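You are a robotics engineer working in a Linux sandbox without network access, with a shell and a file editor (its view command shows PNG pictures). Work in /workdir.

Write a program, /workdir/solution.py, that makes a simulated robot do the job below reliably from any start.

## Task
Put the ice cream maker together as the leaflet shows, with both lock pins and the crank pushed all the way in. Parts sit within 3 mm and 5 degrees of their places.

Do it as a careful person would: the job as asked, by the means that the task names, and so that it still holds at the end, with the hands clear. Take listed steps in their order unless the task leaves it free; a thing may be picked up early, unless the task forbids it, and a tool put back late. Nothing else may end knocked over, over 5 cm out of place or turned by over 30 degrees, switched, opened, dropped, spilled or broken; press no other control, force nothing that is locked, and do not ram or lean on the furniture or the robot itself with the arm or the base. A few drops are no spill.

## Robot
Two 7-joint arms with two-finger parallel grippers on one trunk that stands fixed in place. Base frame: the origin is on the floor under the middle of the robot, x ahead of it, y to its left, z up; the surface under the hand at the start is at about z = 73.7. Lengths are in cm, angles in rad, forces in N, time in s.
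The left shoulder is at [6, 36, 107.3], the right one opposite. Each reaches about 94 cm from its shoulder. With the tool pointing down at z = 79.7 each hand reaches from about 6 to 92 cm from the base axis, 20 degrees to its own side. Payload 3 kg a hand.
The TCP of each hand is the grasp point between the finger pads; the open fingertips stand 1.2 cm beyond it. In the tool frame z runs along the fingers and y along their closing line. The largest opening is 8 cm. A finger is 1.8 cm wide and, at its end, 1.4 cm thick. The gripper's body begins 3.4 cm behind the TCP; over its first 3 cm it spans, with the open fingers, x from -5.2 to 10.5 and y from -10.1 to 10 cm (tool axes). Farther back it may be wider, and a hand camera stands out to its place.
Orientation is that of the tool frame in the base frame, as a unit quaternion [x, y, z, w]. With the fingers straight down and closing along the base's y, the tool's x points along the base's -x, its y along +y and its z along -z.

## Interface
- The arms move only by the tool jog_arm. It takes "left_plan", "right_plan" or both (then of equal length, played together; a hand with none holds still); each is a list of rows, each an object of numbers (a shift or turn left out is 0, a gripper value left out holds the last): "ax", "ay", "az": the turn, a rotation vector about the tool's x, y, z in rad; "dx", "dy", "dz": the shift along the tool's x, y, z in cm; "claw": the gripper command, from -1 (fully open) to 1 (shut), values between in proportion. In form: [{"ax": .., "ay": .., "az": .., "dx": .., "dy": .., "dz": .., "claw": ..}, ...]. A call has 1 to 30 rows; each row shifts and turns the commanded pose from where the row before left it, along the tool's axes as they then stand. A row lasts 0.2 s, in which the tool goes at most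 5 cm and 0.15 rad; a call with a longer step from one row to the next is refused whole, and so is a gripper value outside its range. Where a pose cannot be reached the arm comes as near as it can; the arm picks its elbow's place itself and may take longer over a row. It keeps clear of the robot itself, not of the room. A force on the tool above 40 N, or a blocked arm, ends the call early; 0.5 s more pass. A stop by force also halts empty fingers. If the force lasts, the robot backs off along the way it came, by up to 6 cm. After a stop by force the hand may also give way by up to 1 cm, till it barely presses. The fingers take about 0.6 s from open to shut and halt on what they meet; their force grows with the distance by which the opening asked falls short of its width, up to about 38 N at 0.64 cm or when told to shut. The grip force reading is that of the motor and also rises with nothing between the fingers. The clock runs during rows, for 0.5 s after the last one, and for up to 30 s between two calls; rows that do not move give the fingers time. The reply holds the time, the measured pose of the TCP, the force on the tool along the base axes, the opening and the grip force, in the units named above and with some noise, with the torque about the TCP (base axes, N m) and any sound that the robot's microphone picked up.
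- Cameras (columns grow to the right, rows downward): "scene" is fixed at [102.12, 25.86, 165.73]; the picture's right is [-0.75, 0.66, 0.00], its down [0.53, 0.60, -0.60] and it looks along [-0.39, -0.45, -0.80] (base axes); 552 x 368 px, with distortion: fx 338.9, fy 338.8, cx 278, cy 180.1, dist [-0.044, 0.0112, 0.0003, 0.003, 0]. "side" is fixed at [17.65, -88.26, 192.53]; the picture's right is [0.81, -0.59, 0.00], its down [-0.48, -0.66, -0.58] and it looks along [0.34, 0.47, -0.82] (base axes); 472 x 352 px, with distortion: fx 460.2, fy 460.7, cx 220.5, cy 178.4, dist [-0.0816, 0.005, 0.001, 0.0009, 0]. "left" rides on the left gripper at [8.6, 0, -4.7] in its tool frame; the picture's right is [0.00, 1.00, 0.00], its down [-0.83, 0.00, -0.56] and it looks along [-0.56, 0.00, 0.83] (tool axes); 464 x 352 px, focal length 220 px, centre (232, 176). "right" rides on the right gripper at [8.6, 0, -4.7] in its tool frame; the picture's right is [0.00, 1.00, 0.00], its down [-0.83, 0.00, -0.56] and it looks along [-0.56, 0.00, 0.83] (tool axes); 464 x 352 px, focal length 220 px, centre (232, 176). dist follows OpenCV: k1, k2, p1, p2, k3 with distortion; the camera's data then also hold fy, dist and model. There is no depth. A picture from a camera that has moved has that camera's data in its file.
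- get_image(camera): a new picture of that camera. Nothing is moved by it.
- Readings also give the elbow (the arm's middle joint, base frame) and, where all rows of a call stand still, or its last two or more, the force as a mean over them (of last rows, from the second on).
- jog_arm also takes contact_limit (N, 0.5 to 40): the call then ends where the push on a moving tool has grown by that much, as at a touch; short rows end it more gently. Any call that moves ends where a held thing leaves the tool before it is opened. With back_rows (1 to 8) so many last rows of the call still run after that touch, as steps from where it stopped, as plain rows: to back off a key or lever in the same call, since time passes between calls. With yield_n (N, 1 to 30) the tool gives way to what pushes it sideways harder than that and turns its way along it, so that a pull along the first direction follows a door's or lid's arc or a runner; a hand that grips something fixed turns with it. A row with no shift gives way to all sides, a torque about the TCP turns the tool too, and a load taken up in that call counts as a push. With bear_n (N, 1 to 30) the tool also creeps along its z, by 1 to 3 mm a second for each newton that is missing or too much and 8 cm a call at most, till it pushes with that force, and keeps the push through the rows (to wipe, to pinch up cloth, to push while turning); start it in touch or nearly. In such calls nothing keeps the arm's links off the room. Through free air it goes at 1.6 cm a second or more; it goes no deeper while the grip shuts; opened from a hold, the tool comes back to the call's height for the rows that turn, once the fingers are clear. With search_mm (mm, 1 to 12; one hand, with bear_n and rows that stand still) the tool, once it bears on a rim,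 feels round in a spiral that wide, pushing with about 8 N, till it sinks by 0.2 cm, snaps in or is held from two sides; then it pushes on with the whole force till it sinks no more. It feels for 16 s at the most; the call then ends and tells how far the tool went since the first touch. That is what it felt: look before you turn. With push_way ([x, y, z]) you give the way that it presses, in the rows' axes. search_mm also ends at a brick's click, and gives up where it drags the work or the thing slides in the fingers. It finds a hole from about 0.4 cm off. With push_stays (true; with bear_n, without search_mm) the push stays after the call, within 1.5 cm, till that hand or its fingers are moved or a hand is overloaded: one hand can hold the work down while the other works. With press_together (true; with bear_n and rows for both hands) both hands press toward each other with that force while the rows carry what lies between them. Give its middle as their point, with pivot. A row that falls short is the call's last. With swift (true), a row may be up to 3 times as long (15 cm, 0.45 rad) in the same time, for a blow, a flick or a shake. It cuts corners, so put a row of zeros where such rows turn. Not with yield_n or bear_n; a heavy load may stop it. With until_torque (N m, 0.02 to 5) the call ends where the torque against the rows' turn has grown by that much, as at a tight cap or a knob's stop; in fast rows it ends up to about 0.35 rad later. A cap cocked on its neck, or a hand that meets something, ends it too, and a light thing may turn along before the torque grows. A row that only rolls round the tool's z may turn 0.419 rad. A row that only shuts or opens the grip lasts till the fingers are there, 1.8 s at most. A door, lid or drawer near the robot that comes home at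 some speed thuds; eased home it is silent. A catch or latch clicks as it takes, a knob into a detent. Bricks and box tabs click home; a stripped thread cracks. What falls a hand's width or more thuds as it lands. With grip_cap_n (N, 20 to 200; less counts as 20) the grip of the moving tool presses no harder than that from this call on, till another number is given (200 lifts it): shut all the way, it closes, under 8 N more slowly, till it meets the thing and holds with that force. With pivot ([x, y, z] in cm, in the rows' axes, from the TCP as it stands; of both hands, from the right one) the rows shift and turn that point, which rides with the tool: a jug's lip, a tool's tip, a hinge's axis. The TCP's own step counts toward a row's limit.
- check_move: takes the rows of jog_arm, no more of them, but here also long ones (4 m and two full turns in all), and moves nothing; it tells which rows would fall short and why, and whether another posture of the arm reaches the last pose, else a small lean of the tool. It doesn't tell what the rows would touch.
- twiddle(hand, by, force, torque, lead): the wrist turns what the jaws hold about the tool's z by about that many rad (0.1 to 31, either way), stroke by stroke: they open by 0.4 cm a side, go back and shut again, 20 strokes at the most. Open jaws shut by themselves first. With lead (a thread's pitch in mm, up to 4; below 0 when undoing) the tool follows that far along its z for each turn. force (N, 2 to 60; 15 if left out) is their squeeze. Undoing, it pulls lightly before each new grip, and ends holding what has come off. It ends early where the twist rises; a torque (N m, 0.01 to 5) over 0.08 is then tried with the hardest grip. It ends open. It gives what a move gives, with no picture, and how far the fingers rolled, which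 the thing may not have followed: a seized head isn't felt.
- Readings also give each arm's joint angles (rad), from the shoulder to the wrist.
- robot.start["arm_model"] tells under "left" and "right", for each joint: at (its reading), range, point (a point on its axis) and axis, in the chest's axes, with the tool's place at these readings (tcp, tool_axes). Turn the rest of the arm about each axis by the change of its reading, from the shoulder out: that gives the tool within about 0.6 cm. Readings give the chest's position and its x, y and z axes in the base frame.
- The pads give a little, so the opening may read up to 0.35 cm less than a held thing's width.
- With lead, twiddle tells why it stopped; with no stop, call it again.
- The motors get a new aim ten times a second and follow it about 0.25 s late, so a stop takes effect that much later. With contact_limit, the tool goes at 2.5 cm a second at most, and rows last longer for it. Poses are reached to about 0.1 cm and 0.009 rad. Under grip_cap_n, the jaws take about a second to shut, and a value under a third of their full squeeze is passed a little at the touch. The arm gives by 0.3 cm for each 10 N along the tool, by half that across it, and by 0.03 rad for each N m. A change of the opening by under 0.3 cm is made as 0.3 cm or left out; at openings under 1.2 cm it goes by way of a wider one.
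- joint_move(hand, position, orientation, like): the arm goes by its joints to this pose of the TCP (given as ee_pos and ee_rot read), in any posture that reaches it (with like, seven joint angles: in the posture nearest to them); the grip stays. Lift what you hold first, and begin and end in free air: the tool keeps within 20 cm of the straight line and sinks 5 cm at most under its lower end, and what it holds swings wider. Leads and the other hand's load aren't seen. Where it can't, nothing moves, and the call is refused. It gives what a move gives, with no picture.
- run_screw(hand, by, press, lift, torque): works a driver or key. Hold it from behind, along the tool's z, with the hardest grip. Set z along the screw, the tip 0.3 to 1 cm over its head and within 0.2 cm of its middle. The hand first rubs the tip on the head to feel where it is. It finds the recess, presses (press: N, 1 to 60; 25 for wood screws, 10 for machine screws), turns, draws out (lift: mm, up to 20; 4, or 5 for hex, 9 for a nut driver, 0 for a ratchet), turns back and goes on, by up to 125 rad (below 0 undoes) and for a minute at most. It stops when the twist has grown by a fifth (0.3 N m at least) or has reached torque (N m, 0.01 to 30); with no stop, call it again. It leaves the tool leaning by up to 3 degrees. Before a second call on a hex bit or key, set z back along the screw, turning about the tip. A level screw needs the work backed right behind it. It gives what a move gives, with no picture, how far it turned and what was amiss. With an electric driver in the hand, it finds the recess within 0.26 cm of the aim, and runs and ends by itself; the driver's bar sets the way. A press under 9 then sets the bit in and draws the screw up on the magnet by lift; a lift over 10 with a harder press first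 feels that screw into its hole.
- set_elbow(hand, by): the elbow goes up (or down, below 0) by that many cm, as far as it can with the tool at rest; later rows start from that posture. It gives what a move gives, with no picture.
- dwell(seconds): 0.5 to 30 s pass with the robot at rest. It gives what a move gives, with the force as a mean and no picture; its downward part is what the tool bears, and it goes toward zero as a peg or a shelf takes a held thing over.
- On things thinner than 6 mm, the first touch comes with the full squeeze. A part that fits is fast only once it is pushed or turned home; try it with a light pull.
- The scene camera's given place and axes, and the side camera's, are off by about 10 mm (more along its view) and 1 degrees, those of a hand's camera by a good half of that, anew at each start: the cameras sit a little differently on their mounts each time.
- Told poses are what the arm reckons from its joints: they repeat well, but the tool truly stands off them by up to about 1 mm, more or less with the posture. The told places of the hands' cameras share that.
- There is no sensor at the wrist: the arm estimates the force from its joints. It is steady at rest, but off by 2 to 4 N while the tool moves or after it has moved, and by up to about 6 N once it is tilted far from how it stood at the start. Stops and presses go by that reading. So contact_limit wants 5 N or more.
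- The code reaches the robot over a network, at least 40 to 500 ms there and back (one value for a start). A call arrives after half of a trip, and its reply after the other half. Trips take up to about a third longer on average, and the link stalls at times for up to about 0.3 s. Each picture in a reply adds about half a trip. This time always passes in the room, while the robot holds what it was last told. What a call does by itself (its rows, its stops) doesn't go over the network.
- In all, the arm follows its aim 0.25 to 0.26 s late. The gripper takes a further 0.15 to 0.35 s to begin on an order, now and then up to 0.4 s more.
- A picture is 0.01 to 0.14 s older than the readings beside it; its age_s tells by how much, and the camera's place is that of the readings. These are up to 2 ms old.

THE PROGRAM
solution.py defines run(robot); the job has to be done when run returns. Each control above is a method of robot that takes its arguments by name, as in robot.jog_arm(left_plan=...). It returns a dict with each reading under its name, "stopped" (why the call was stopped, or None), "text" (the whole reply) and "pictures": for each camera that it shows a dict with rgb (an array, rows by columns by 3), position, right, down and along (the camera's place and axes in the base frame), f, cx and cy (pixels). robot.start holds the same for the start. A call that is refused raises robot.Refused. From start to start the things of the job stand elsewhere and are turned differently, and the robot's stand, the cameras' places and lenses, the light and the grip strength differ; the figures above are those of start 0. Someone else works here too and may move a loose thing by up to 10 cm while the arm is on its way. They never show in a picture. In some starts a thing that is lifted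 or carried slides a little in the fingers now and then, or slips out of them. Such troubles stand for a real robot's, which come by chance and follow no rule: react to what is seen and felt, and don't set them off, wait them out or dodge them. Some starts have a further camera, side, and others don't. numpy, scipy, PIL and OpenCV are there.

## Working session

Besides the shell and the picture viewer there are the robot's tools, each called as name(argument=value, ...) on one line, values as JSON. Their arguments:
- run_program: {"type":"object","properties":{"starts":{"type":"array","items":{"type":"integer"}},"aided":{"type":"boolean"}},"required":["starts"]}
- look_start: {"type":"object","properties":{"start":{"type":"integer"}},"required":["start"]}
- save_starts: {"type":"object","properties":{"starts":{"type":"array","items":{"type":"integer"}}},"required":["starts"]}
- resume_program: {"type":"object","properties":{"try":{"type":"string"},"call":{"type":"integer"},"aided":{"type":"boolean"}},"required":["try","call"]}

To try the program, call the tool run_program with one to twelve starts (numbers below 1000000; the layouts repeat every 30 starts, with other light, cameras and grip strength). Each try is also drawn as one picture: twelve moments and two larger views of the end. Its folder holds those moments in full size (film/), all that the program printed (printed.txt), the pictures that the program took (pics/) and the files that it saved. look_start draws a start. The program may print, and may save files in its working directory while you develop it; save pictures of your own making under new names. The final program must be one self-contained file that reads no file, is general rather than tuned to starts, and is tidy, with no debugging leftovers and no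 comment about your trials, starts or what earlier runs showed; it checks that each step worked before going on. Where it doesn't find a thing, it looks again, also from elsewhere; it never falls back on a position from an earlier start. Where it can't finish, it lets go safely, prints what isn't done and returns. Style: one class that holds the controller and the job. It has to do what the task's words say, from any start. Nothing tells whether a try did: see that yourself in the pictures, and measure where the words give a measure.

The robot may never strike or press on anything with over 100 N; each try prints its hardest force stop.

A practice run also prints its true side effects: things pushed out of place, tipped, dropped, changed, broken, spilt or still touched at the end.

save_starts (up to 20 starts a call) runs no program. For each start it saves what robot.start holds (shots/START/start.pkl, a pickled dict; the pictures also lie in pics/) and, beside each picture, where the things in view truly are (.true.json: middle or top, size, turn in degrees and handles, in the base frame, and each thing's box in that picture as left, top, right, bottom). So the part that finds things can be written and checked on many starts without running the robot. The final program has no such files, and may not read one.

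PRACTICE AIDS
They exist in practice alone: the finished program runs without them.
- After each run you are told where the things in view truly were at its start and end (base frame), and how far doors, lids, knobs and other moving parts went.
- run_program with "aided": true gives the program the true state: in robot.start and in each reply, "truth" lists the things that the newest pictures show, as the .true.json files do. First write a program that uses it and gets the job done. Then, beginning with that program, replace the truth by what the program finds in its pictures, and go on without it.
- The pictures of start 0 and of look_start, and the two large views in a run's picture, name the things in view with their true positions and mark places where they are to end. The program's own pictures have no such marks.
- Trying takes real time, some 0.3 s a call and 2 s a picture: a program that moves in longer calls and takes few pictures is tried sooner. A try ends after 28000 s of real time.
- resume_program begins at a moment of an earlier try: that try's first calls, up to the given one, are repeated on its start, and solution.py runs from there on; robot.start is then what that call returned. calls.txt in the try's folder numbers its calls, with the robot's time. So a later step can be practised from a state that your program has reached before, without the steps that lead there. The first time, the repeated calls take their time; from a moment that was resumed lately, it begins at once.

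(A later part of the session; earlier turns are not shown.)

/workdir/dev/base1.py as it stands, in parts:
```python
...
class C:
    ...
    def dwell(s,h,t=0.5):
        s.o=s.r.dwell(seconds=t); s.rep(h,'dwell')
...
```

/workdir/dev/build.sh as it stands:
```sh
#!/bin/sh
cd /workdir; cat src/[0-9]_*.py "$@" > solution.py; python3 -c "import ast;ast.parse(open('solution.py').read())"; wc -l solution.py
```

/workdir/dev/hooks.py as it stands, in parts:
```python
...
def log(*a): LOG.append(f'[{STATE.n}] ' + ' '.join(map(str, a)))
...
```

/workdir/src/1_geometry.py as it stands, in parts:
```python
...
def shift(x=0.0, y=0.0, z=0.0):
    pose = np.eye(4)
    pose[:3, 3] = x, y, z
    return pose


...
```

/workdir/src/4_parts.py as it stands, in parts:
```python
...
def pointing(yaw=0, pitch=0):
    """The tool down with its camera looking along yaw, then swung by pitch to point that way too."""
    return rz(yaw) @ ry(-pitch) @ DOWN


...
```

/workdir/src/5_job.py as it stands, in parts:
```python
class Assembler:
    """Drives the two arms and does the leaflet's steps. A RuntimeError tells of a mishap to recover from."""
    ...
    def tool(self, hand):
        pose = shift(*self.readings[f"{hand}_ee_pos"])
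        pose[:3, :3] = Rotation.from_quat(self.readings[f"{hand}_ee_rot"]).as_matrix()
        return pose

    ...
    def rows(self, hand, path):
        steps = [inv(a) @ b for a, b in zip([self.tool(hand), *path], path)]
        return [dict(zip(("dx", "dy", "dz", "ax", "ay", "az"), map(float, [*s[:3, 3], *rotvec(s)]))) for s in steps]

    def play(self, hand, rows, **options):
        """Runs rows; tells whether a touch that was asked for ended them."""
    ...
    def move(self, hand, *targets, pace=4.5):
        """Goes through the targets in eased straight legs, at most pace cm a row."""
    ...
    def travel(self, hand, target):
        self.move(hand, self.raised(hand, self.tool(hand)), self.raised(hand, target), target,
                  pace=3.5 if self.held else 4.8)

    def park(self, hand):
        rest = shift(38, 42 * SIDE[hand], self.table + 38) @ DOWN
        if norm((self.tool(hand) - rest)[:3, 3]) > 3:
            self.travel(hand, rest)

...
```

```bash
cd /workdir && grep -v '    \. ' runs/012_start152/log.txt | tail -n +10; echo; grep -v '    \. ' runs/012_start155/log.txt | tail -n +12; grep -A22 '^\[335' runs/012_start155/log.txt | cut -c1-330
```

```text
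[30]   refit ok pin n=6 v=14 share 0.39 moved 0.25 err [0.03 0.22 0.1 ] yaw 8.4 tilt 0.1/0
[30]   refit ok pin n=3 v=14 share 0.38 moved 0.26 err [0.   0.18 0.05] yaw 8.3 tilt 0.1/0
[30] ATTEMPT can t=62.1
[30] SLIDE [ 75.97 -14.14] -180 -> [ 63.97 -11.14] -30 [1.9 0.3 0.3 0.3 0.3 0.3 0.4 0.4 2.9 0.4 0.4 1.6 0.4 0.4 0.7]
[34]   refit ok tub n=1 v=1 share 0.35 moved 0.16 err [ 0.04  0.02 -0.01] yaw 1.0 tilt 0.7/0
[36]   refit ok tub n=1 v=1 share 0.30 moved 0.16 err [-0.08  0.06 -0.07] yaw 1.2 tilt 1.0/0
[50]   refit FAIL tub n=1 v=2 share 0.09 moved 0.22 err [ 0.58 -1.62  0.23] yaw 13.5 tilt 1.0/0
[50]   refit ok tub n=6 v=2 share 0.44 moved 0.26 err [ 0.06  0.   -0.03] yaw -179.6 tilt 0.4/0
[54]   refit ok tub n=1 v=2 share 0.40 moved 0.02 err [ 0.06 -0.01 -0.02] yaw 0.4 tilt 0.4/0
[54] SLIDE [63.03 -9.55] -44 -> [63.03 -9.55] -30 [1.6 0.3 0.3 0.3 0.3 0.2 0.4 0.4 2.5 0.4 0.4 1.6 0.4 0.4 0.7]
[59]   refit ok tub n=1 v=1 share 0.39 moved 0.11 err [-0.09  0.   -0.04] yaw 0.2 tilt 0.3/0
[61]   refit ok tub n=1 v=1 share 0.35 moved 0.09 err [-0.13  0.01 -0.01] yaw -0.3 tilt 0.3/0
[74]   refit ok tub n=1 v=2 share 0.42 moved 0.33 err [-0.19  0.03  0.11] yaw 0.2 tilt 0.3/0
[78]   refit ok can n=1 v=2 share 0.67 moved 0.11 err [-0.15 -0.16  0.16] yaw -172.1 tilt 0.8/0
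[79]   grip can left [3.33 1.93 9.9 ] lean [ 1. -0.  0.] roll -4 strain 0.0
[82]   refit ok can n=1 v=1 share 0.79 moved 0.12 err [-0.15  0.01  0.23] yaw -172.1 tilt 0.1/0
[84]   refit ok can n=1 v=1 share 0.67 moved 0.03 err [-0.16  0.02  0.25] yaw -172.0 tilt 0.4/0
[94]   held can n=1 v=1 share 0.59 moved 0.14 err [-0.14  0.06  0.14] yaw -168.8 tilt 0.9/1 inhand [ 0.08 -3.8  10.08]
[94] PRINT can: set_down
[96] ATTEMPT can t=201.8
[96] PRINT can: set_down
[98] ATTEMPT can t=203.3
[98] PRINT can: set_down
[100] PRINT Stopped: the can could not be fitted. Not done: can, dasher, cover, gear, frame, pin 1, pin 2, crank

[30] ATTEMPT can t=66.9
[30] SLIDE [70.49 29.19] -88 -> [56.99 26.19] -60 [1.  0.  0.  0.  0.  9.  0.5 0.5 2.  1.9 0.6 1.8 0.5 0.4 0.6]
[35]   refit ok tub n=1 v=1 share 0.42 moved 0.06 err [-0.02  0.06 -0.06] yaw 0.4 tilt 0.5/0
[37]   refit ok tub n=1 v=1 share 0.40 moved 0.03 err [-0.05  0.07 -0.05] yaw 1.1 tilt 0.2/0
[50]   refit FAIL tub n=1 v=2 share 0.19 moved 0.48 err [-0.23  0.23  0.24] yaw 7.8 tilt 0.6/0
[50]   refit ok tub n=6 v=2 share 0.42 moved 0.17 err [ 0.07  0.11 -0.11] yaw -179.7 tilt 0.9/0
[54]   refit ok tub n=1 v=2 share 0.46 moved 0.02 err [ 0.07  0.13 -0.11] yaw 0.3 tilt 0.9/0
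[58]   refit ok can n=1 v=2 share 0.65 moved 0.08 err [-0.06 -0.02  0.03] yaw 23.0 tilt 0.2/0
[59]   grip can left [0.   3.85 9.9 ] lean [ 0. -0.  0.] roll 6 strain 0.0
[62]   refit ok can n=1 v=1 share 0.72 moved 0.03 err [-0.03  0.01  0.04] yaw 23.0 tilt 0.1/0
[64]   refit ok can n=1 v=1 share 0.67 moved 0.07 err [-0.   -0.03  0.01] yaw 23.0 tilt 0.3/0
[74]   held can n=1 v=1 share 0.56 moved 0.11 err [ 0.01  0.06 -0.08] yaw 23.3 tilt 0.2/0 inhand [-0.06 -3.77  9.95]
[77]   held can n=1 v=1 share 0.70 moved 0.02 err [ 0.03  0.05 -0.1 ] yaw 23.3 tilt 0.7/1 inhand [-0.05 -3.76  9.95]
[79]   held can n=1 v=1 share 0.67 moved 0.01 err [-0.03 -0.03 -0.08] yaw 23.0 tilt 1.0/1 inhand [-0.05 -3.77  9.95]
[79]   refit ok tub n=1 v=2 share 0.45 moved 0.06 err [ 0.02  0.1  -0.1 ] yaw -0.3 tilt 0.9/0
[81]   held can n=1 v=1 share 0.71 moved 0.02 err [-0.01  0.05 -0.06] yaw 22.8 tilt 1.0/1 inhand [-0.04 -3.75  9.94]
[88]   release short 0.09
[94]   refit ok tub n=1 v=2 share 0.42 moved 0.05 err [-0.03  0.02 -0.06] yaw -0.1 tilt 0.9/0
[94]   refit ok can n=1 v=2 share 0.72 moved 0.11 err [-0.06  0.01  0.1 ] yaw 22.7 tilt 0.4/0
[94] INSPECT can True [0.19 1.26] [-0.04  0.12  0.17]
[94] ATTEMPT dasher t=200.3
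[98]   refit ok dasher n=1 v=2 share 0.58 moved 0.07 err [-0.05 -0.01  0.1 ] yaw 89.6 tilt 0.1/0
[99]   grip dasher left [ 0.  0. 13.] lean [ 0.  0. -0.] roll -7 strain 0.0
[102]   refit ok dasher n=1 v=1 share 0.55 moved 0.03 err [-0.03  0.02  0.08] yaw 89.6 tilt 0.0/0
[104]   refit ok dasher n=1 v=1 share 0.56 moved 0.05 err [-0.02  0.02  0.05] yaw 89.7 tilt 0.1/0
[114]   held dasher n=1 v=1 share 0.51 moved 0.16 err [ 0.1  -0.01 -0.03] yaw 89.8 tilt 0.3/0 inhand [-0.13 -0.03 13.1 ]
[117]   held dasher n=1 v=1 share 0.60 moved 0.02 err [ 0.08 -0.05 -0.03] yaw 89.7 tilt 1.1/1 inhand [-0.11 -0.03 13.1 ]
[119]   held dasher n=1 v=1 share 0.57 moved 0.01 err [ 0.06 -0.03 -0.05] yaw 90.2 tilt 1.1/1 inhand [-0.11 -0.02 13.09]
[119]   refit ok tub n=1 v=2 share 0.45 moved 0.03 err [-0.    0.04 -0.08] yaw -0.2 tilt 0.9/0
[121]   held dasher n=1 v=1 share 0.58 moved 0.06 err [ 0.05 -0.01 -0.08] yaw 90.1 tilt 0.7/1 inhand [-0.16 -0.02 13.08]
[129]   release short 0.04
[135]   refit ok tub n=1 v=2 share 0.43 moved 0.04 err [-0.02  0.01 -0.05] yaw -0.1 tilt 1.0/0
[135]   refit ok dasher n=1 v=2 share 0.43 moved 0.22 err [-0.03 -0.01 -0.11] yaw 89.7 tilt 1.5/1
[135] INSPECT dasher True [0.05 0.51] [-0.04 -0.08  0.04]
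[135] ATTEMPT cover t=255.8
[139]   refit ok cover n=1 v=2 share 0.45 moved 0.17 err [ 0.01  0.05 -0.14] yaw -101.5 tilt 0.5/0
[140]   grip cover left [0.   0.   2.45] lean [ 0. -0.  0.] roll -14 strain 0.0
[143]   refit ok cover n=1 v=1 share 0.56 moved 0.06 err [ 0.03 -0.   -0.17] yaw -101.4 tilt 0.4/0
[145]   refit ok cover n=1 v=1 share 0.62 moved 0.12 err [-0.01  0.04 -0.06] yaw -101.4 tilt 0.4/0
[155]   held cover n=31 v=1 share 0.12 moved 0.06 err [-0.4   0.36 20.94] yaw -99.2 tilt 15.9/0 inhand [0.7  0.03 2.47]
[158]   held cover n=1 v=1 share 0.16 moved 0.17 err [ -9.09 -45.6   20.41] yaw -113.2 tilt 3.8/0 inhand [0.85 0.08 2.5 ]
[160]   held cover n=31 v=1 share 0.19 moved 0.30 err [ -3.91 -39.44  19.8 ] yaw -113.6 tilt 7.9/0 inhand [1.43 0.21 3.07]
[160]   refit ok tub n=1 v=2 share 0.47 moved 0.05 err [-0.07  0.   -0.02] yaw 0.3 tilt 0.9/0
[162]   held cover n=1 v=1 share 0.18 moved 0.22 err [ -6.56 -42.78  15.88] yaw -112.1 tilt 3.8/0 inhand [1.57 0.04 3.09]
[167]   release short -0.42
[173]   refit ok tub n=1 v=2 share 0.42 moved 0.06 err [-0.03  0.03 -0.05] yaw -0.1 tilt 0.9/0
[173]   refit FAIL cover n=1 v=2 share 0.16 moved 0.46 err [ -6.08 -42.89  10.18] yaw -113.0 tilt 1.4/0
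[173] INSPECT cover False [0.4  0.18] [ 0.03 -0.09 -0.39]
[173] ATTEMPT cover t=313.5
[177]   refit FAIL cover n=1 v=2 share 0.22 moved 0.74 err [ -6.13 -42.16  10.07] yaw -112.7 tilt 3.5/0
[177]   refit FAIL cover n=1 v=2 share 0.17 moved 0.35 err [ -1.96 -43.16  -0.24] yaw -101.0 tilt 0.0/0
[194]   refit ok cover n=6 v=10 share 0.42 moved 0.21 err [-0.04  0.04 -0.04] yaw -100.7 tilt 0.6/0
[199]   refit ok cover n=1 v=2 share 0.48 moved 0.13 err [ 0.02  0.1  -0.14] yaw -100.3 tilt 0.4/0
[200]   grip cover left [0.   0.   2.45] lean [ 0. -0.  0.] roll -13 strain 0.0
[203]   refit ok cover n=1 v=1 share 0.55 moved 0.09 err [ 0.05  0.01 -0.15] yaw -100.1 tilt 0.4/0
[205]   refit ok cover n=1 v=1 share 0.62 moved 0.11 err [ 0.    0.06 -0.06] yaw -100.0 tilt 0.3/0
[215]   held cover n=1 v=1 share 0.52 moved 0.04 err [-0.03  0.02 -0.05] yaw -98.7 tilt 0.1/0 inhand [-0.04 -0.02  2.54]
[218]   held cover n=1 v=1 share 0.53 moved 0.00 err [ 0.01  0.05 -0.1 ] yaw -98.6 tilt 1.3/1 inhand [-0.04 -0.02  2.55]
[220]   held cover n=1 v=1 share 0.54 moved 0.01 err [-0.03 -0.01 -0.07] yaw -98.5 tilt 0.7/1 inhand [-0.04 -0.03  2.54]
[220]   refit ok tub n=1 v=2 share 0.42 moved 0.04 err [-0.05  0.03 -0.08] yaw 0.1 tilt 0.9/0
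[222]   held cover n=1 v=1 share 0.53 moved 0.01 err [ 0.03  0.03 -0.11] yaw -98.7 tilt 1.1/1 inhand [-0.03 -0.02  2.54]
[231]   release short 0.05
[237]   refit ok tub n=1 v=2 share 0.41 moved 0.02 err [-0.05  0.05 -0.07] yaw -0.1 tilt 0.9/0
[237]   refit ok cover n=1 v=2 share 0.66 moved 0.03 err [-0.02  0.05 -0.1 ] yaw -99.4 tilt 0.9/0
[237] INSPECT cover True [0.06 1.76] [-0.03 -0.01  0.02]
[237] ATTEMPT gear t=419.6
[241]   refit ok gear n=1 v=2 share 0.38 moved 0.08 err [-0.02 -0.01 -0.  ] yaw 76.8 tilt 0.8/0
[242]   grip gear left [0.   0.   1.32] lean [-1.  1.  0.] roll -3 strain 0.0
[245]   refit ok gear n=1 v=1 share 0.33 moved 0.00 err [-0.02 -0.01 -0.  ] yaw 76.9 tilt 0.8/0
[247]   refit ok gear n=1 v=1 share 0.37 moved 0.03 err [-0.03  0.01 -0.01] yaw 77.1 tilt 0.8/0
[257]   held gear n=31 v=1 share 0.38 moved 0.28 err [ 0.41 -0.09 -0.23] yaw 77.4 tilt 0.6/0 inhand [-0.45  0.07  1.61]
[260]   held gear n=1 v=1 share 0.47 moved 0.02 err [ 0.18 -0.35 -0.28] yaw 77.9 tilt 1.1/1 inhand [-0.43  0.07  1.61]
[262]   held gear n=1 v=1 share 0.44 moved 0.03 err [ 0.18 -0.32 -0.3 ] yaw 77.9 tilt 0.9/1 inhand [-0.39  0.06  1.6 ]
[262]   refit ok tub n=1 v=2 share 0.37 moved 0.06 err [-0.08  0.   -0.09] yaw -0.8 tilt 1.0/0
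[264]   held gear n=1 v=1 share 0.43 moved 0.04 err [ 0.21 -0.37 -0.26] yaw 77.2 tilt 0.8/1 inhand [-0.43  0.08  1.6 ]
[268]   release short -0.17
[274]   refit ok tub n=1 v=2 share 0.42 moved 0.04 err [-0.03  0.02 -0.1 ] yaw -0.1 tilt 1.0/0
[274]   refit ok gear n=1 v=2 share 0.37 moved 0.45 err [ 0.07 -0.03 -0.24] yaw 74.2 tilt 0.3/0
[274] INSPECT gear True [0.25 0.68] [-0.04 -0.2  -0.14]
[274] ATTEMPT frame t=488.9
[279]   refit ok frame n=1 v=2 share 0.57 moved 0.10 err [ 0.   -0.    0.06] yaw 0.3 tilt 1.3/0
[280]   grip frame right [ 0.  -1.4  4.1] lean [  2. -29.   0.] roll 24 strain 3.3
[283]   refit ok frame n=1 v=1 share 0.47 moved 0.05 err [-0.04  0.01  0.04] yaw 0.5 tilt 1.5/0
[285]   refit ok frame n=1 v=1 share 0.51 moved 0.03 err [-0.03  0.01  0.06] yaw 0.4 tilt 1.7/0
[295]   held frame n=48 v=1 share 0.36 moved 0.11 err [ 0.   -0.17  0.04] yaw 0.1 tilt 17.9/16 inhand [-0.06  0.73  4.13]
[298]   held frame n=1 v=1 share 0.53 moved 0.05 err [ 0.1  -0.09  0.06] yaw -0.1 tilt 0.5/2 inhand [-0.07  0.68  4.15]
[300]   held frame n=1 v=1 share 0.51 moved 0.03 err [ 0.01 -0.05  0.06] yaw 0.2 tilt 1.6/4 inhand [-0.08  0.68  4.18]
[300]   refit ok tub n=1 v=2 share 0.35 moved 0.19 err [-0.22  0.05 -0.08] yaw 1.3 tilt 1.0/0
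[302]   held frame n=1 v=1 share 0.52 moved 0.04 err [ 0.03 -0.1   0.09] yaw 0.5 tilt 0.6/3 inhand [-0.08  0.66  4.14]
[309]   release short 0.40
[315]   refit ok tub n=1 v=2 share 0.39 moved 0.34 err [ 0.    0.03 -0.05] yaw -0.2 tilt 1.0/0
[315]   refit ok frame n=1 v=2 share 0.48 moved 0.52 err [0.02 0.08 0.08] yaw -0.4 tilt 1.3/0
[315] INSPECT frame True [0.18 0.73] [ 0.03 -0.14  0.14]
[315] ATTEMPT pin 1 t=550.5
[319]   refit ok pin n=1 v=2 share 0.41 moved 0.26 err [0.23 0.06 0.06] yaw 2.2 tilt 0.4/0
[320]   grip pin 1 right [ 0.   -1.5   0.62] lean [  1. -10.   0.] roll -71 strain 0.3
[323]   refit ok pin n=1 v=1 share 0.49 moved 0.30 err [-0.06 -0.    0.06] yaw 2.2 tilt 0.5/0
[325]   refit ok pin n=1 v=1 share 0.52 moved 0.04 err [-0.02 -0.04  0.05] yaw 0.9 tilt 0.5/0
[335]   held pin n=31 v=1 share 0.38 moved 0.23 err [ 0.05  0.02 -0.01] yaw -0.2 tilt 0.4/0 inhand [-1.51 -0.04  0.65]
[341]   refit ok tub n=1 v=2 share 0.43 moved 0.08 err [ 0.06  0.06 -0.1 ] yaw -0.3 tilt 0.9/0
[345]   refit ok tub n=1 v=1 share 0.45 moved 0.15 err [-0.09  0.02 -0.12] yaw 0.2 tilt 0.9/0
[346] PRINT pin 1: the left arm was stopped: stopped in row 3 (left hand): the force on the tool passed its limit at 70 N (the readings are from after the stop); the commanded pose is now the measured one
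[348] ATTEMPT pin 1 t=600.1
[353]   refit ok tub n=1 v=2 share 0.44 moved 0.17 err [ 0.08  0.02 -0.14] yaw -0.1 tilt 0.9/0
[357]   refit ok tub n=1 v=1 share 0.47 moved 0.19 err [-0.1  -0.04 -0.14] yaw 0.8 tilt 0.9/0
[358] PRINT pin 1: the left arm was stopped: stopped in row 3 (left hand): the force on the tool passed its limit at 48 N (the readings are from after the stop); the commanded pose is now the measured one
[360] ATTEMPT pin 1 t=616.2
[365]   refit ok tub n=1 v=2 share 0.44 moved 0.24 err [ 0.13  0.02 -0.15] yaw 0.1 tilt 1.0/0
[369]   refit ok tub n=1 v=1 share 0.47 moved 0.25 err [-0.11 -0.05 -0.15] yaw 0.6 tilt 1.0/0
[370] PRINT pin 1: the left arm was stopped: stopped in row 3 (left hand): the force on the tool passed its limit at 49 N (the readings are from after the stop); the commanded pose is now the measured one
[372] PRINT Stopped: the pin 1 could not be fitted. Not done: pin 1, pin 2, crank
[335]   held pin n=31 v=1 share 0.38 moved 0.23 err [ 0.05  0.02 -0.01] yaw -0.2 tilt 0.4/0 inhand [-1.51 -0.04  0.65]
[337]    . r locate>look_at>park>travel>move 25 t 585.2 [ 37.99 -42.06 111.52] F [ 2.  1. -0.] w 1.46 34.5   !! stops so far: 1, the hardest at 40 N
[338]    . l brace>locate>look_at>travel>move 12 t 588.2 [ 53.65  28.51 102.43] F [-1.  1.  0.] w 5.1 0.0   !! stops so far: 1, the hardest at 40 N
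[340]    . l brace>locate>look_at>travel>move 13 t 591.6 [ 52.81  24.52 102.42] F [-0.  1.  0.] w 5.1 0.2   !! stops so far: 1, the hardest at 40 N
[341]   refit ok tub n=1 v=2 share 0.43 moved 0.08 err [ 0.06  0.06 -0.1 ] yaw -0.3 tilt 0.9/0
[343]    . l push_in>brace>set_fingers 1 t 593.6 [ 52.81  24.52 102.43] F [-0.  1.  0.] w 0.0 26.1  ('Fo', [1.2, 0.8, -0.6], [37.99, -42.04, 111.49]) !! stops so far: 1, the hardest at 40 N
[344]    . l push_in>brace>travel>move 11 t 596.5 [62.02 18.41 92.4 ] F [ 6.  1. 17.] w 0.0 27.2  ('Fo', [1.9, 1.7, -2.3], [37.99, -42.03, 111.5]) !! stops so far: 1, the hardest at 40 N
[345]   refit ok tub n=1 v=1 share 0.45 moved 0.15 err [-0.09  0.02 -0.12] yaw 0.2 tilt 0.9/0
[346]    . l push_in>brace>move 4 t 597.9 [62.35 18.35 92.16] F [ 1. -1.  0.] w 0.0 27.1  ('Fo', [1.6, -0.1, -1.0], [37.95, -42.07, 111.55]) !! stops so far: 2, the hardest at 70 N | stopped in row 3 (left hand): the force on the tool passed its limit at 70 N (the readings are from after the stop); the commanded pose is now the 
[346] PRINT pin 1: the left arm was stopped: stopped in row 3 (left hand): the force on the tool passed its limit at 70 N (the readings are from after the stop); the commanded pose is now the measured one
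[347]    . l recover>move 4 t 599.3 [62.36 18.5  96.24] F [ 0.  1. -0.] w 0.0 0.1   !! stops so far: 2, the hardest at 70 N
[348]    . r recover>move 1 t 600.1 [ 38.   -42.03 111.51] F [ 1.  1. -2.] w 1.46 34.3   !! stops so far: 2, the hardest at 70 N
[348] ATTEMPT pin 1 t=600.1
[350]    . l brace>locate>look_at>travel>move 20 t 604.8 [ 53.55  28.62 102.31] F [0. 1. 0.] w 0.0 0.1   !! stops so far: 2, the hardest at 70 N
[352]    . l brace>locate>look_at>travel>move 13 t 608.1 [ 52.67  24.42 102.31] F [-1.  1. -0.] w 0.0 0.0   !! stops so far: 2, the hardest at 70 N
[353]   refit ok tub n=1 v=2 share 0.44 moved 0.17 err [ 0.08  0.02 -0.14] yaw -0.1 tilt 0.9/0
[355]    . l push_in>brace>set_fingers 1 t 609.8 [ 52.67  24.42 102.31] F [-1.  1. -0.] w 0.0 0.1  ('Fo', [3.3, -0.4, -1.1], [38.0, -42.04, 111.51]) !! stops so far: 2, the hardest at 70 N
[356]    . l push_in>brace>travel>move 10 t 612.3 [61.97 18.39 92.43] F [ 5.  2. 15.] w 0.0 0.1  ('Fo', [2.5, 0.4, -1.4], [38.0, -42.02, 111.51]) !! stops so far: 2, the hardest at 70 N
[357]   refit ok tub n=1 v=1 share 0.47 moved 0.19 err [-0.1  -0.04 -0.14] yaw 0.8 tilt 0.9/0
[358]    . l push_in>brace>move 4 t 614.0 [62.35 18.45 92.09] F [2. 1. 2.] w 0.0 0.1  ('Fo', [2.4, -0.2, -0.8], [38.0, -42.04, 111.52]) !! stops so far: 3, the hardest at 70 N | stopped in row 3 (left hand): the force on the tool passed its limit at 48 N (the readings are from after the stop); the commanded pose is now the measu
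[358] PRINT pin 1: the left arm was stopped: stopped in row 3 (left hand): the force on the tool passed its limit at 48 N (the readings are from after the stop); the commanded pose is now the measured one
[359]    . l recover>move 4 t 615.4 [62.35 18.45 96.24] F [ 1. -0.  0.] w 0.0 0.0   !! stops so far: 3, the hardest at 70 N
[360]    . r recover>move 1 t 616.2 [ 38.   -42.03 111.51] F [ 2. -0. -1.] w 1.46 34.4   !! stops so far: 3, the hardest at 70 N
```

```bash
cd /workdir && cat > dev/lg.sh <<'E'
#!/bin/sh
# lg.sh run from to
awk -F'[][]' -v a=$2 -v b=$3 '$2>=a && $2<=b' /workdir/runs/$1*/log.txt | sed 's/!! stops so far: [0-9]*, the hardest at [0-9]* N//; s/(the readings are from after the stop); the commanded pose is now the measured one//; s/  */ /g; s/contact_limit/cl/' | cut -c1-${4:-220}
E
chmod +x dev/lg.sh; dev/lg.sh 012_start155 145 169; dev/lg.sh 012_start155 247 270;  dev/lg.sh 012_start155 285 311
```

```text
[145] refit ok cover n=1 v=1 share 0.62 moved 0.12 err [-0.01 0.04 -0.06] yaw -101.4 tilt 0.4/0
[146] . l pick>take_hold>move 1 t 273.6 [64.02 68.24 80.3 ] F [0. 1. 0.] w 4.98 0.0 
[147] . l pick>take_hold>settle>move 1 t 274.4 [63.85 68.29 80.2 ] F [-0. 1. 0.] w 4.98 0.1 
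[148] . l pick>take_hold>settle>move 1 t 275.2 [64.03 68.19 80.18] F [0. 1. 0.] w 4.98 0.0 
[149] . l pick>take_hold>settle>move 1 t 276.0 [63.9 68.29 80.26] F [-0. 1. 0.] w 4.98 0.1 
[150] . l pick>take_hold>settle>move 1 t 276.8 [63.99 68.21 80.31] F [-0. 2. 0.] w 4.98 0.0 
[151] . l pick>take_hold>feel 12 t 279.9 [63.96 68.22 76.8 ] F [-1. 2. 2.] w 4.98 0.5 {'cl': 7} 
[152] . l pick>take_hold>set_fingers 1 t 281.0 [63.98 68.26 76.9 ] F [0. 2. 1.] w 2.55 1.6 | stopped in row 1 (left hand): the force on the tool passed its limit at 40 N 
[153] . l pick>move 5 t 282.6 [63.97 68.3 79.84] F [-2. 0. 0.] w 2.6 0.0 
[154] . l pick>move 8 t 284.8 [63.94 68.3 97.79] F [-1. 2. -0.] w 2.6 0.1 
[155] held cover n=31 v=1 share 0.12 moved 0.06 err [-0.4 0.36 20.94] yaw -99.2 tilt 15.9/0 inhand [0.7 0.03 2.47]
[157] . l lower_in>aim>travel>move 23 t 291.0 [54.98 22.42 97.37] F [-1. -0. -1.] w 2.6 0.1 
[158] held cover n=1 v=1 share 0.16 moved 0.17 err [ -9.09 -45.6 20.41] yaw -113.2 tilt 3.8/0 inhand [0.85 0.08 2.5 ]
[159] . l lower_in>aim>move 3 t 292.3 [60.25 28.45 97.54] F [-2. 0. 0.] w 2.6 0.1 
[160] held cover n=31 v=1 share 0.19 moved 0.30 err [ -3.91 -39.44 19.8 ] yaw -113.6 tilt 7.9/0 inhand [1.43 0.21 3.07]
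[160] refit ok tub n=1 v=2 share 0.47 moved 0.05 err [-0.07 0. -0.02] yaw 0.3 tilt 0.9/0
[161] . l lower_in>aim>move 5 t 295.2 [57.56 25.35 93.68] F [-2. 0. 0.] w 2.6 0.0 
[162] held cover n=1 v=1 share 0.18 moved 0.22 err [ -6.56 -42.78 15.88] yaw -112.1 tilt 3.8/0 inhand [1.57 0.04 3.09]
[163] . l lower_in>aim>settle>move 1 t 296.1 [57.63 25.43 93.52] F [-1. 0. -1.] w 2.6 0.1 
[164] . l lower_in>aim>settle>move 1 t 296.9 [57.6 25.56 93.38] F [-1. 0. 0.] w 2.6 0.0 
[165] . l lower_in>aim>settle>move 1 t 297.7 [57.56 25.43 93.47] F [-0. -0. -0.] w 2.6 0.0 
[166] . l lower_in>aim>settle>move 1 t 298.5 [57.63 25.46 93.47] F [ 0. 0. -1.] w 2.6 0.0 
[167] . l lower_in>feel 29 t 305.0 [57.47 25.45 87.93] F [-0. -1. 0.] w 2.6 0.1 {'cl': 9} 
[167] release short -0.42
[168] . l lower_in>release>set_fingers 1 t 306.0 [57.48 25.45 87.94] F [-0. -1. 0.] w 3.5 0.1 
[169] . l lower_in>release>move 4 t 307.4 [56.15 26.68 91.4 ] F [ 0. 0. -1.] w 3.5 0.0 
[247] refit ok gear n=1 v=1 share 0.37 moved 0.03 err [-0.03 0.01 -0.01] yaw 77.1 tilt 0.8/0
[248] . l pick>take_hold>move 1 t 436.8 [67.48 56.16 79.12] F [-1. 2. -1.] w 6.55 0.2 
[249] . l pick>take_hold>settle>move 1 t 437.6 [67.37 56.1 79.09] F [ 0. 2. -2.] w 6.55 0.2 
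[250] . l pick>take_hold>settle>move 1 t 438.4 [67.45 56.17 79.12] F [ 0. 1. -1.] w 6.55 0.0 
[251] . l pick>take_hold>settle>move 1 t 439.2 [67.37 56.26 79.1 ] F [ 0. 2. -1.] w 6.55 0.0 
[252] . l pick>take_hold>settle>move 1 t 440.0 [67.43 56.09 79.1 ] F [-1. 2. -0.] w 6.55 0.0 
[253] . l pick>take_hold>feel 12 t 443.0 [67.38 56.08 75.64] F [-0. 1. 1.] w 6.52 0.0 {'cl': 7} 
[254] . l pick>take_hold>set_fingers 1 t 445.0 [67.38 56.07 75.67] F [-0. 2. -0.] w 4.12 34.0 
[255] . l pick>move 5 t 446.6 [67.35 56.03 78.62] F [ 1. 1. -2.] w 4.12 33.3 
[256] . l pick>move 8 t 448.8 [67.22 56. 96.65] F [-1. 2. -1.] w 4.12 34.2 
[257] held gear n=31 v=1 share 0.38 moved 0.28 err [ 0.41 -0.09 -0.23] yaw 77.4 tilt 0.6/0 inhand [-0.45 0.07 1.61]
[259] . l lower_in>aim>travel>move 17 t 453.7 [53.6 24.74 96.72] F [ 1. 3. -1.] w 4.12 34.2 
[260] held gear n=1 v=1 share 0.47 moved 0.02 err [ 0.18 -0.35 -0.28] yaw 77.9 tilt 1.1/1 inhand [-0.43 0.07 1.61]
[261] . l lower_in>aim>move 3 t 455.1 [61.3 27.07 96.48] F [-2. 1. -2.] w 4.12 33.9 
[262] held gear n=1 v=1 share 0.44 moved 0.03 err [ 0.18 -0.32 -0.3 ] yaw 77.9 tilt 0.9/1 inhand [-0.39 0.06 1.6 ]
[262] refit ok tub n=1 v=2 share 0.37 moved 0.06 err [-0.08 0. -0.09] yaw -0.8 tilt 1.0/0
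[263] . l lower_in>aim>move 5 t 457.3 [57.46 25.75 91.82] F [-0. 1. -0.] w 4.12 34.2 
[264] held gear n=1 v=1 share 0.43 moved 0.04 err [ 0.21 -0.37 -0.26] yaw 77.2 tilt 0.8/1 inhand [-0.43 0.08 1.6 ]
[265] . l lower_in>aim>settle>move 1 t 458.3 [57.43 25.82 91.5 ] F [-2. 0. 0.] w 4.12 33.6 
[266] . l lower_in>aim>settle>move 1 t 459.1 [57.44 25.85 91.52] F [-2. 1. -0.] w 4.12 34.1 
[267] . l lower_in>feel 16 t 461.1 [57.47 25.87 90.81] F [-1. 2. -2.] w 4.12 33.5 {'cl': 9} | stopped in row 7 (left hand): the force on the tool changed by as much as was asked; the commanded pose now lies on the row's 
[268] . l lower_in 10 t 479.7 [57.17 25.37 88.75] F [5. 1. 6.] w 4.09 33.4 {'bear_n': 12, 'search_mm': 5, 'push_way': [np.float64(-0.025390537072885244), np.float64(0.02621888083554674), np.float64(0.9993337234952504)]} 
[268] release short -0.17
[269] . l lower_in>release>set_fingers 1 t 481.1 [57.19 25.42 88.71] F [-0. 2. -1.] w 5.1 0.0 
[270] . l lower_in>release>move 4 t 482.6 [57.07 25.27 92.45] F [-0. 2. -1.] w 5.1 0.0 
[285] refit ok frame n=1 v=1 share 0.51 moved 0.03 err [-0.03 0.01 0.06] yaw 0.4 tilt 1.7/0
[286] . r pick>take_hold>move 1 t 508.6 [79.74 0.67 81.55] F [ 2. -1. -0.] w 8.01 0.0 
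[287] . r pick>take_hold>settle>move 1 t 509.4 [79.75 0.7 81.65] F [ 2. -2. -1.] w 8.01 0.1 
[288] . r pick>take_hold>settle>move 1 t 510.2 [79.79 0.58 81.57] F [ 2. -1. -1.] w 8.01 0.1 
[289] . r pick>take_hold>settle>move 1 t 511.0 [79.69 0.75 81.63] F [ 3. -1. -1.] w 8.01 0.0 
[290] . r pick>take_hold>settle>move 1 t 511.8 [79.75 0.67 81.53] F [ 3. -0. -1.] w 8.01 0.0 
[291] . r pick>take_hold>feel 12 t 514.8 [81.44 0.75 78.43] F [ 2. -1. -0.] w 8.01 0.0 {'cl': 7} 
[292] . r pick>take_hold>set_fingers 1 t 516.7 [81.46 0.77 78.72] F [-0. 0. 3.] w 4.28 33.3 
[293] . r pick>move 5 t 518.3 [81.49 0.75 81.44] F [ 2. -1. -3.] w 4.28 33.2 
[294] . r pick>move 8 t 520.5 [81.5 0.69 99.68] F [ 1. 0. -4.] w 4.26 33.5 
[295] held frame n=48 v=1 share 0.36 moved 0.11 err [ 0. -0.17 0.04] yaw 0.1 tilt 17.9/16 inhand [-0.06 0.73 4.13]
[297] . r lower_in>aim>travel>move 16 t 525.5 [57.44 22.18 99.19] F [ 0. 1. -3.] w 4.26 33.1 
[298] held frame n=1 v=1 share 0.53 moved 0.05 err [ 0.1 -0.09 0.06] yaw -0.1 tilt 0.5/2 inhand [-0.07 0.68 4.15]
[299] . r lower_in>aim>move 2 t 526.7 [53.9 24.15 97.95] F [ 3. 0. -3.] w 4.26 33.1 
[300] held frame n=1 v=1 share 0.51 moved 0.03 err [ 0.01 -0.05 0.06] yaw 0.2 tilt 1.6/4 inhand [-0.08 0.68 4.18]
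[300] refit ok tub n=1 v=2 share 0.35 moved 0.19 err [-0.22 0.05 -0.08] yaw 1.3 tilt 1.0/0
[301] . r lower_in>aim>move 5 t 528.8 [57.44 25.58 93.84] F [ 2. -1. -3.] w 4.26 32.8 
[302] held frame n=1 v=1 share 0.52 moved 0.04 err [ 0.03 -0.1 0.09] yaw 0.5 tilt 0.6/3 inhand [-0.08 0.66 4.14]
[303] . r lower_in>aim>settle>move 1 t 529.7 [57.45 25.43 93.54] F [ 1. -1. -3.] w 4.26 32.9 
[304] . r lower_in>aim>settle>move 1 t 530.5 [57.42 25.5 93.42] F [ 1. 0. -2.] w 4.26 33.1 
[305] . r lower_in>aim>settle>move 1 t 531.3 [57.52 25.44 93.63] F [ 2. 0. -2.] w 4.26 33.1 
[306] . r lower_in>aim>settle>move 1 t 532.1 [57.39 25.4 93.47] F [ 2. 0. -2.] w 4.26 33.4 
[307] . r lower_in>settle>move 1 t 533.0 [57.47 25.47 93.47] F [ 2. 0. -2.] w 4.26 33.2 
[308] . r lower_in>feel 17 t 535.8 [57.76 25.33 92. ] F [ 2. 0. -3.] w 4.26 33.4 {'cl': 9} | stopped in row 11 (right hand): the force on the tool changed by as much as was asked; the commanded pose now lies on the row's
[309] . r lower_in 10 t 540.0 [57.67 25.53 91. ] F [ 2. 0. -2.] w 4.26 32.6 {'bear_n': 12, 'search_mm': 5, 'push_way': [np.float64(0.0020319166914156556), np.float64(0.15597760491819834), np.float64(0.987758501901422)]} 
[309] release short 0.40
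[310] . r lower_in>release>set_fingers 1 t 541.2 [57.67 25.53 91.02] F [ 2. 0. -1.] w 5.24 0.0 
[311] . r lower_in>release>move 5 t 542.8 [57.09 25.39 94.89] F [ 3. -0. 1.] w 5.24 0.1 
```

```bash
cd /workdir && cat > dev/exp3.py <<'E'

def run(robot):
    j=Assembler(robot); out=[]
    def rec(tag):
        r=j.readings; out.append(f"{tag:10s} {r['left_ee_pos']} {r['left_ee_rot']} {r['left_joint angles']} {r['left_wrist_force']}")
    j.park('right')
    T=shift(60,20,100)@pointing(-30,10)
    j.travel('left',T); rec('travel')
    j.readings=robot.dwell(seconds=3); rec('dwell')
    j.play('left',[{'dx':0.0}]*5); rec('zeros')
    for d in [0.05]*5+[-0.05]*5+[0.2]*3+[-0.2]*3:
        j.play('left',j.rows('left',[shift(d)@j.tool('left')])); rec(f'x{d}')
    for d in [0.05]*4+[-0.05]*4:
        j.play('left',j.rows('left',[shift(d)@j.tool('left')])+[{'dx':0.0}]*4); rec(f'xz{d}')
    for d in [1,-1]*4:
        j.play('left',[{'dz':d/5}]*5); rec(f'dz{d}')
    for d in [1,-1]*3:
        j.play('left',[{'dz':d/20}]*20); rec(f'dzslow{d}')
    for d in [1,-1]*3:
        j.play('left',[{'dz':d/5}]*5,contact_limit=10); rec(f'dzcl{d}')
    for k in range(6):
        j.move('left',T); rec('settle')
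    out.append(j.readings['text'])
    p=robot.get_image(camera='left')['pictures']['left']; out.append(str({k:v for k,v in p.items() if k!='rgb'}))
    open('log.txt','w').write('\n'.join(out))
E
sh dev/build.sh dev/exp3.py
```

```text
1156 solution.py
```

run_program(starts=[149], aided=true)

```text
start 149: the program ran to its end; ended at 90 s after 55 calls; force stops 0; side effects: none; picture: runs/013_start149/film.png
truly, at the start (base frame, cm): ice cream tub middle [76.3, 3.5, 81.4], turned 154.0 degrees; cream can middle [61.3, 41.1, 79.8], turned 108.0 degrees; dasher middle [64.0, 27.2, 81.5], turned -87.0 degrees; can cover middle [78.5, 37.0, 75.7], turned -11.0 degrees; drive gear middle [78.5, 28.1, 75.0], turned -87.0 degrees; gear frame middle [78.4, -35.3, 77.1], turned -95.0 degrees; lock pin middle [62.7, -20.6, 75.2], turned -88.0 degrees; lock pin middle [62.9, -26.5, 75.2], turned -88.0 degrees; hand crank middle [67.9, -31.2, 75.4], turned -88.0 degrees; can tray middle [71.2, 34.2, 75.3], turned -87.0 degrees; gear tray middle [71.7, -28.7, 74.6], turned -88.0 degrees
truly, at the end (base frame, cm): ice cream tub middle [76.3, 3.5, 81.4], turned 154.0 degrees; cream can middle [61.3, 41.1, 79.8], turned 108.0 degrees; dasher middle [64.0, 27.2, 81.5], turned -87.0 degrees; can cover middle [78.5, 37.0, 75.7], turned -11.0 degrees; drive gear middle [78.5, 28.1, 75.0], turned -87.0 degrees; gear frame middle [78.4, -35.3, 77.1], turned -95.0 degrees; lock pin middle [62.7, -20.6, 75.2], turned -88.0 degrees; lock pin middle [62.9, -26.5, 75.2], turned -88.0 degrees; hand crank middle [67.9, -31.2, 75.4], turned -88.0 degrees; can tray middle [71.2, 34.2, 75.3], turned -87.0 degrees
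```

```bash
cd /workdir && cat runs/013*/log.txt
```

```text
travel     [60.03, 20.04, 100.02] [0.258, 0.962, -0.024, 0.086] [0.176, 0.056, 0.105, 2.246, 0.061, 0.668, -0.288] [2.5, -0.7, -0.4]
dwell      [60.03, 20.04, 100.03] [0.257, 0.962, -0.024, 0.085] [0.176, 0.056, 0.105, 2.246, 0.061, 0.668, -0.288] [2.5, -0.7, -0.4]
zeros      [60.03, 20.04, 100.03] [0.257, 0.962, -0.024, 0.085] [0.176, 0.056, 0.105, 2.246, 0.061, 0.668, -0.288] [2.5, -0.8, -0.5]
x0.05      [60.03, 20.04, 100.03] [0.257, 0.962, -0.024, 0.085] [0.176, 0.056, 0.105, 2.246, 0.061, 0.668, -0.288] [2.5, -0.9, -0.5]
x0.05      [60.14, 20.01, 100.02] [0.257, 0.962, -0.024, 0.085] [0.176, 0.059, 0.105, 2.241, 0.061, 0.668, -0.288] [2.3, -0.8, -0.5]
x0.05      [60.13, 20.01, 100.03] [0.257, 0.962, -0.024, 0.085] [0.176, 0.059, 0.105, 2.243, 0.061, 0.668, -0.288] [2.2, -0.8, -0.4]
x0.05      [60.23, 20.0, 100.02] [0.257, 0.962, -0.024, 0.085] [0.176, 0.063, 0.105, 2.238, 0.061, 0.67, -0.288] [1.0, -1.6, -0.2]
x0.05      [60.23, 20.0, 100.03] [0.257, 0.962, -0.024, 0.085] [0.176, 0.061, 0.105, 2.238, 0.061, 0.67, -0.288] [1.0, -1.6, -0.2]
x-0.05     [60.23, 20.0, 100.03] [0.257, 0.962, -0.024, 0.085] [0.176, 0.061, 0.105, 2.238, 0.061, 0.67, -0.288] [1.0, -1.7, -0.3]
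x-0.05     [60.23, 20.0, 100.02] [0.257, 0.962, -0.024, 0.085] [0.176, 0.061, 0.105, 2.238, 0.061, 0.67, -0.288] [1.0, -1.6, -0.3]
x-0.05     [60.13, 20.02, 100.04] [0.257, 0.962, -0.024, 0.085] [0.176, 0.059, 0.105, 2.243, 0.061, 0.668, -0.288] [0.5, -1.7, -0.9]
x-0.05     [60.13, 20.02, 100.03] [0.257, 0.962, -0.024, 0.085] [0.176, 0.059, 0.105, 2.241, 0.061, 0.668, -0.288] [0.5, -1.7, -0.9]
x-0.05     [60.03, 20.05, 100.04] [0.257, 0.962, -0.024, 0.085] [0.176, 0.056, 0.105, 2.246, 0.061, 0.668, -0.288] [0.4, -2.7, -2.8]
x0.2       [60.21, 20.0, 99.99] [0.257, 0.962, -0.024, 0.085] [0.176, 0.063, 0.105, 2.238, 0.061, 0.67, -0.288] [0.4, -0.7, -1.2]
x0.2       [60.43, 20.05, 100.01] [0.257, 0.962, -0.024, 0.085] [0.175, 0.068, 0.103, 2.232, 0.061, 0.672, -0.29] [0.5, -1.7, -1.3]
x0.2       [60.63, 20.02, 100.03] [0.257, 0.962, -0.024, 0.085] [0.175, 0.073, 0.103, 2.224, 0.059, 0.674, -0.29] [0.2, -0.9, 0.1]
x-0.2      [60.46, 20.05, 100.01] [0.257, 0.962, -0.024, 0.085] [0.175, 0.066, 0.103, 2.232, 0.059, 0.67, -0.29] [1.3, -2.3, -0.2]
x-0.2      [60.22, 20.02, 100.02] [0.257, 0.962, -0.024, 0.085] [0.176, 0.061, 0.105, 2.239, 0.061, 0.668, -0.288] [3.5, -0.9, 0.6]
x-0.2      [60.03, 20.07, 100.03] [0.257, 0.962, -0.024, 0.085] [0.176, 0.056, 0.105, 2.246, 0.061, 0.668, -0.288] [2.2, -2.2, -1.0]
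xz0.05     [60.04, 20.07, 100.02] [0.257, 0.962, -0.024, 0.085] [0.176, 0.056, 0.105, 2.244, 0.061, 0.668, -0.288] [2.2, -2.2, -1.1]
xz0.05     [60.12, 20.03, 100.01] [0.257, 0.962, -0.024, 0.085] [0.176, 0.059, 0.105, 2.241, 0.061, 0.668, -0.288] [1.2, -1.5, -1.0]
xz0.05     [60.12, 20.03, 100.01] [0.257, 0.962, -0.024, 0.085] [0.176, 0.059, 0.105, 2.241, 0.061, 0.668, -0.288] [1.3, -1.5, -1.0]
xz0.05     [60.21, 20.01, 100.03] [0.257, 0.962, -0.024, 0.085] [0.176, 0.061, 0.105, 2.238, 0.061, 0.67, -0.288] [1.8, -1.2, -0.2]
xz-0.05    [60.16, 20.03, 100.01] [0.257, 0.962, -0.024, 0.085] [0.176, 0.061, 0.105, 2.241, 0.061, 0.668, -0.288] [1.2, -2.2, -0.9]
xz-0.05    [60.16, 20.03, 100.02] [0.257, 0.962, -0.024, 0.085] [0.176, 0.061, 0.105, 2.241, 0.061, 0.668, -0.288] [1.2, -2.1, -0.9]
xz-0.05    [60.09, 20.05, 100.0] [0.257, 0.962, -0.024, 0.085] [0.176, 0.058, 0.105, 2.244, 0.061, 0.668, -0.288] [1.3, -2.1, 0.0]
xz-0.05    [60.09, 20.05, 100.01] [0.257, 0.962, -0.024, 0.085] [0.176, 0.058, 0.105, 2.244, 0.061, 0.668, -0.288] [1.2, -2.2, -0.1]
dz1        [60.19, 19.94, 98.98] [0.257, 0.962, -0.024, 0.085] [0.176, 0.079, 0.105, 2.248, 0.059, 0.646, -0.286] [3.2, -0.3, -0.7]
dz-1       [60.02, 19.99, 100.03] [0.257, 0.962, -0.024, 0.085] [0.176, 0.056, 0.105, 2.244, 0.061, 0.668, -0.286] [-0.7, -1.9, -1.4]
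dz1        [60.14, 20.01, 99.0] [0.257, 0.962, -0.024, 0.085] [0.176, 0.075, 0.105, 2.25, 0.059, 0.644, -0.286] [3.7, -1.8, -1.2]
dz-1       [60.03, 20.01, 100.02] [0.257, 0.962, -0.024, 0.085] [0.175, 0.058, 0.105, 2.244, 0.061, 0.668, -0.286] [0.9, -0.7, -2.2]
dz1        [60.15, 19.99, 99.01] [0.257, 0.962, -0.024, 0.085] [0.175, 0.077, 0.105, 2.25, 0.059, 0.644, -0.288] [0.7, 0.8, -0.5]
dz-1       [60.06, 20.03, 100.05] [0.257, 0.962, -0.024, 0.085] [0.175, 0.056, 0.106, 2.244, 0.061, 0.668, -0.288] [1.8, -1.4, -2.7]
dz1        [60.22, 19.9, 99.06] [0.257, 0.962, -0.024, 0.085] [0.176, 0.079, 0.106, 2.246, 0.059, 0.646, -0.284] [0.6, 1.8, -1.0]
dz-1       [60.04, 20.03, 100.0] [0.257, 0.962, -0.024, 0.085] [0.175, 0.056, 0.106, 2.246, 0.061, 0.667, -0.288] [0.4, -0.8, -1.1]
dzslow1    [60.12, 20.02, 99.08] [0.257, 0.962, -0.024, 0.085] [0.175, 0.075, 0.106, 2.25, 0.059, 0.646, -0.288] [2.7, -1.4, -0.3]
dzslow-1   [59.96, 20.06, 100.03] [0.257, 0.962, -0.024, 0.085] [0.175, 0.056, 0.106, 2.246, 0.061, 0.668, -0.288] [1.2, -0.6, -2.0]
dzslow1    [60.19, 19.99, 99.02] [0.257, 0.962, -0.024, 0.085] [0.175, 0.077, 0.106, 2.248, 0.059, 0.646, -0.288] [1.2, -1.0, -0.7]
dzslow-1   [60.02, 20.04, 99.99] [0.257, 0.962, -0.024, 0.085] [0.175, 0.056, 0.106, 2.246, 0.061, 0.668, -0.288] [1.4, -1.9, -0.9]
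dzslow1    [60.14, 19.93, 99.0] [0.257, 0.962, -0.024, 0.085] [0.175, 0.077, 0.106, 2.25, 0.059, 0.644, -0.286] [1.5, 0.7, 1.1]
dzslow-1   [60.05, 20.01, 100.03] [0.257, 0.962, -0.024, 0.085] [0.175, 0.058, 0.106, 2.244, 0.061, 0.668, -0.286] [1.2, -0.3, -0.3]
dzcl1      [60.21, 19.98, 98.98] [0.257, 0.962, -0.024, 0.085] [0.175, 0.079, 0.106, 2.246, 0.059, 0.646, -0.286] [0.8, -0.3, 1.0]
dzcl-1     [60.0, 20.02, 100.02] [0.257, 0.962, -0.024, 0.085] [0.173, 0.056, 0.106, 2.246, 0.061, 0.667, -0.288] [0.7, -0.4, -1.0]
dzcl1      [60.15, 19.98, 99.08] [0.257, 0.962, -0.024, 0.085] [0.173, 0.075, 0.106, 2.25, 0.059, 0.646, -0.288] [2.2, -1.4, 0.1]
dzcl-1     [59.98, 20.05, 100.04] [0.257, 0.962, -0.024, 0.085] [0.173, 0.056, 0.108, 2.246, 0.061, 0.668, -0.288] [1.5, -0.8, 1.0]
dzcl1      [60.15, 19.9, 98.99] [0.257, 0.962, -0.024, 0.085] [0.175, 0.079, 0.108, 2.248, 0.059, 0.644, -0.284] [0.9, 0.1, -1.0]
dzcl-1     [60.07, 20.02, 100.01] [0.257, 0.962, -0.024, 0.085] [0.173, 0.058, 0.108, 2.243, 0.061, 0.668, -0.286] [2.5, -1.2, -2.6]
settle     [59.95, 20.0, 99.98] [0.258, 0.962, -0.019, 0.085] [0.175, 0.056, 0.108, 2.246, 0.047, 0.668, -0.274] [2.5, -1.1, -0.1]
settle     [60.05, 19.99, 100.01] [0.257, 0.963, -0.024, 0.081] [0.173, 0.061, 0.108, 2.236, 0.059, 0.682, -0.286] [2.4, -0.5, -0.6]
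settle     [59.98, 20.02, 100.01] [0.257, 0.962, -0.024, 0.086] [0.173, 0.056, 0.108, 2.246, 0.061, 0.668, -0.286] [1.0, 0.8, -1.0]
settle     [59.98, 20.02, 100.0] [0.257, 0.962, -0.024, 0.086] [0.173, 0.056, 0.108, 2.244, 0.061, 0.668, -0.286] [1.0, 0.8, -1.0]
settle     [59.98, 20.01, 100.01] [0.262, 0.961, -0.019, 0.085] [0.175, 0.058, 0.108, 2.244, 0.049, 0.67, -0.286] [1.2, -1.1, -1.1]
settle     [60.02, 19.99, 100.0] [0.257, 0.963, -0.023, 0.081] [0.173, 0.061, 0.108, 2.238, 0.059, 0.682, -0.286] [1.3, -0.4, -1.6]
clock: 89.6
left_ee_pos: [60.02, 19.99, 100.0]
left_ee_rot: [0.257, 0.963, -0.023, 0.081]
left_wrist_force: [1.3, -0.4, -1.6]
left_ft_torque: [0.0, 0.13, -0.1]
left_grip_width: 8.0
left_grip_force: 0.1
left_joint angles: [0.173, 0.061, 0.108, 2.238, 0.059, 0.682, -0.286]
left_elbow: [15.78, 33.43, 138.29]
right_ee_pos: [37.98, -42.01, 112.03]
right_ee_rot: [0.0, 1.0, 0.0, 0.0]
right_wrist_force: [-0.4, -0.6, -0.8]
right_ft_torque: [0.11, -0.19, 0.13]
right_grip_width: 8.0
right_grip_force: 0.0
right_joint angles: [0.005, -0.756, -0.157, 2.613, -0.112, 1.281, -0.077]
right_elbow: [-9.68, -37.4, 135.91]
left joints allow a turn about the tool's z of: [3.316, -2.269]
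chest position: [0.01, -0.01, 107.31]
chest axes: [[1.0, 0.0, 0.0], [0.0, 1.0, 0.0], [0.0, 0.0, 1.0]]
{'position': array([ 51.97,  24.66, 103.22]), 'right': array([ 0.4984,  0.8669, -0.0051]), 'down': array([ 0.6273, -0.3566,  0.6923]), 'along': array([ 0.5984, -0.3482, -0.7215]), 'f': 220.4, 'cx': 232.0, 'cy': 176.0, 'age_s': 0.115}
```

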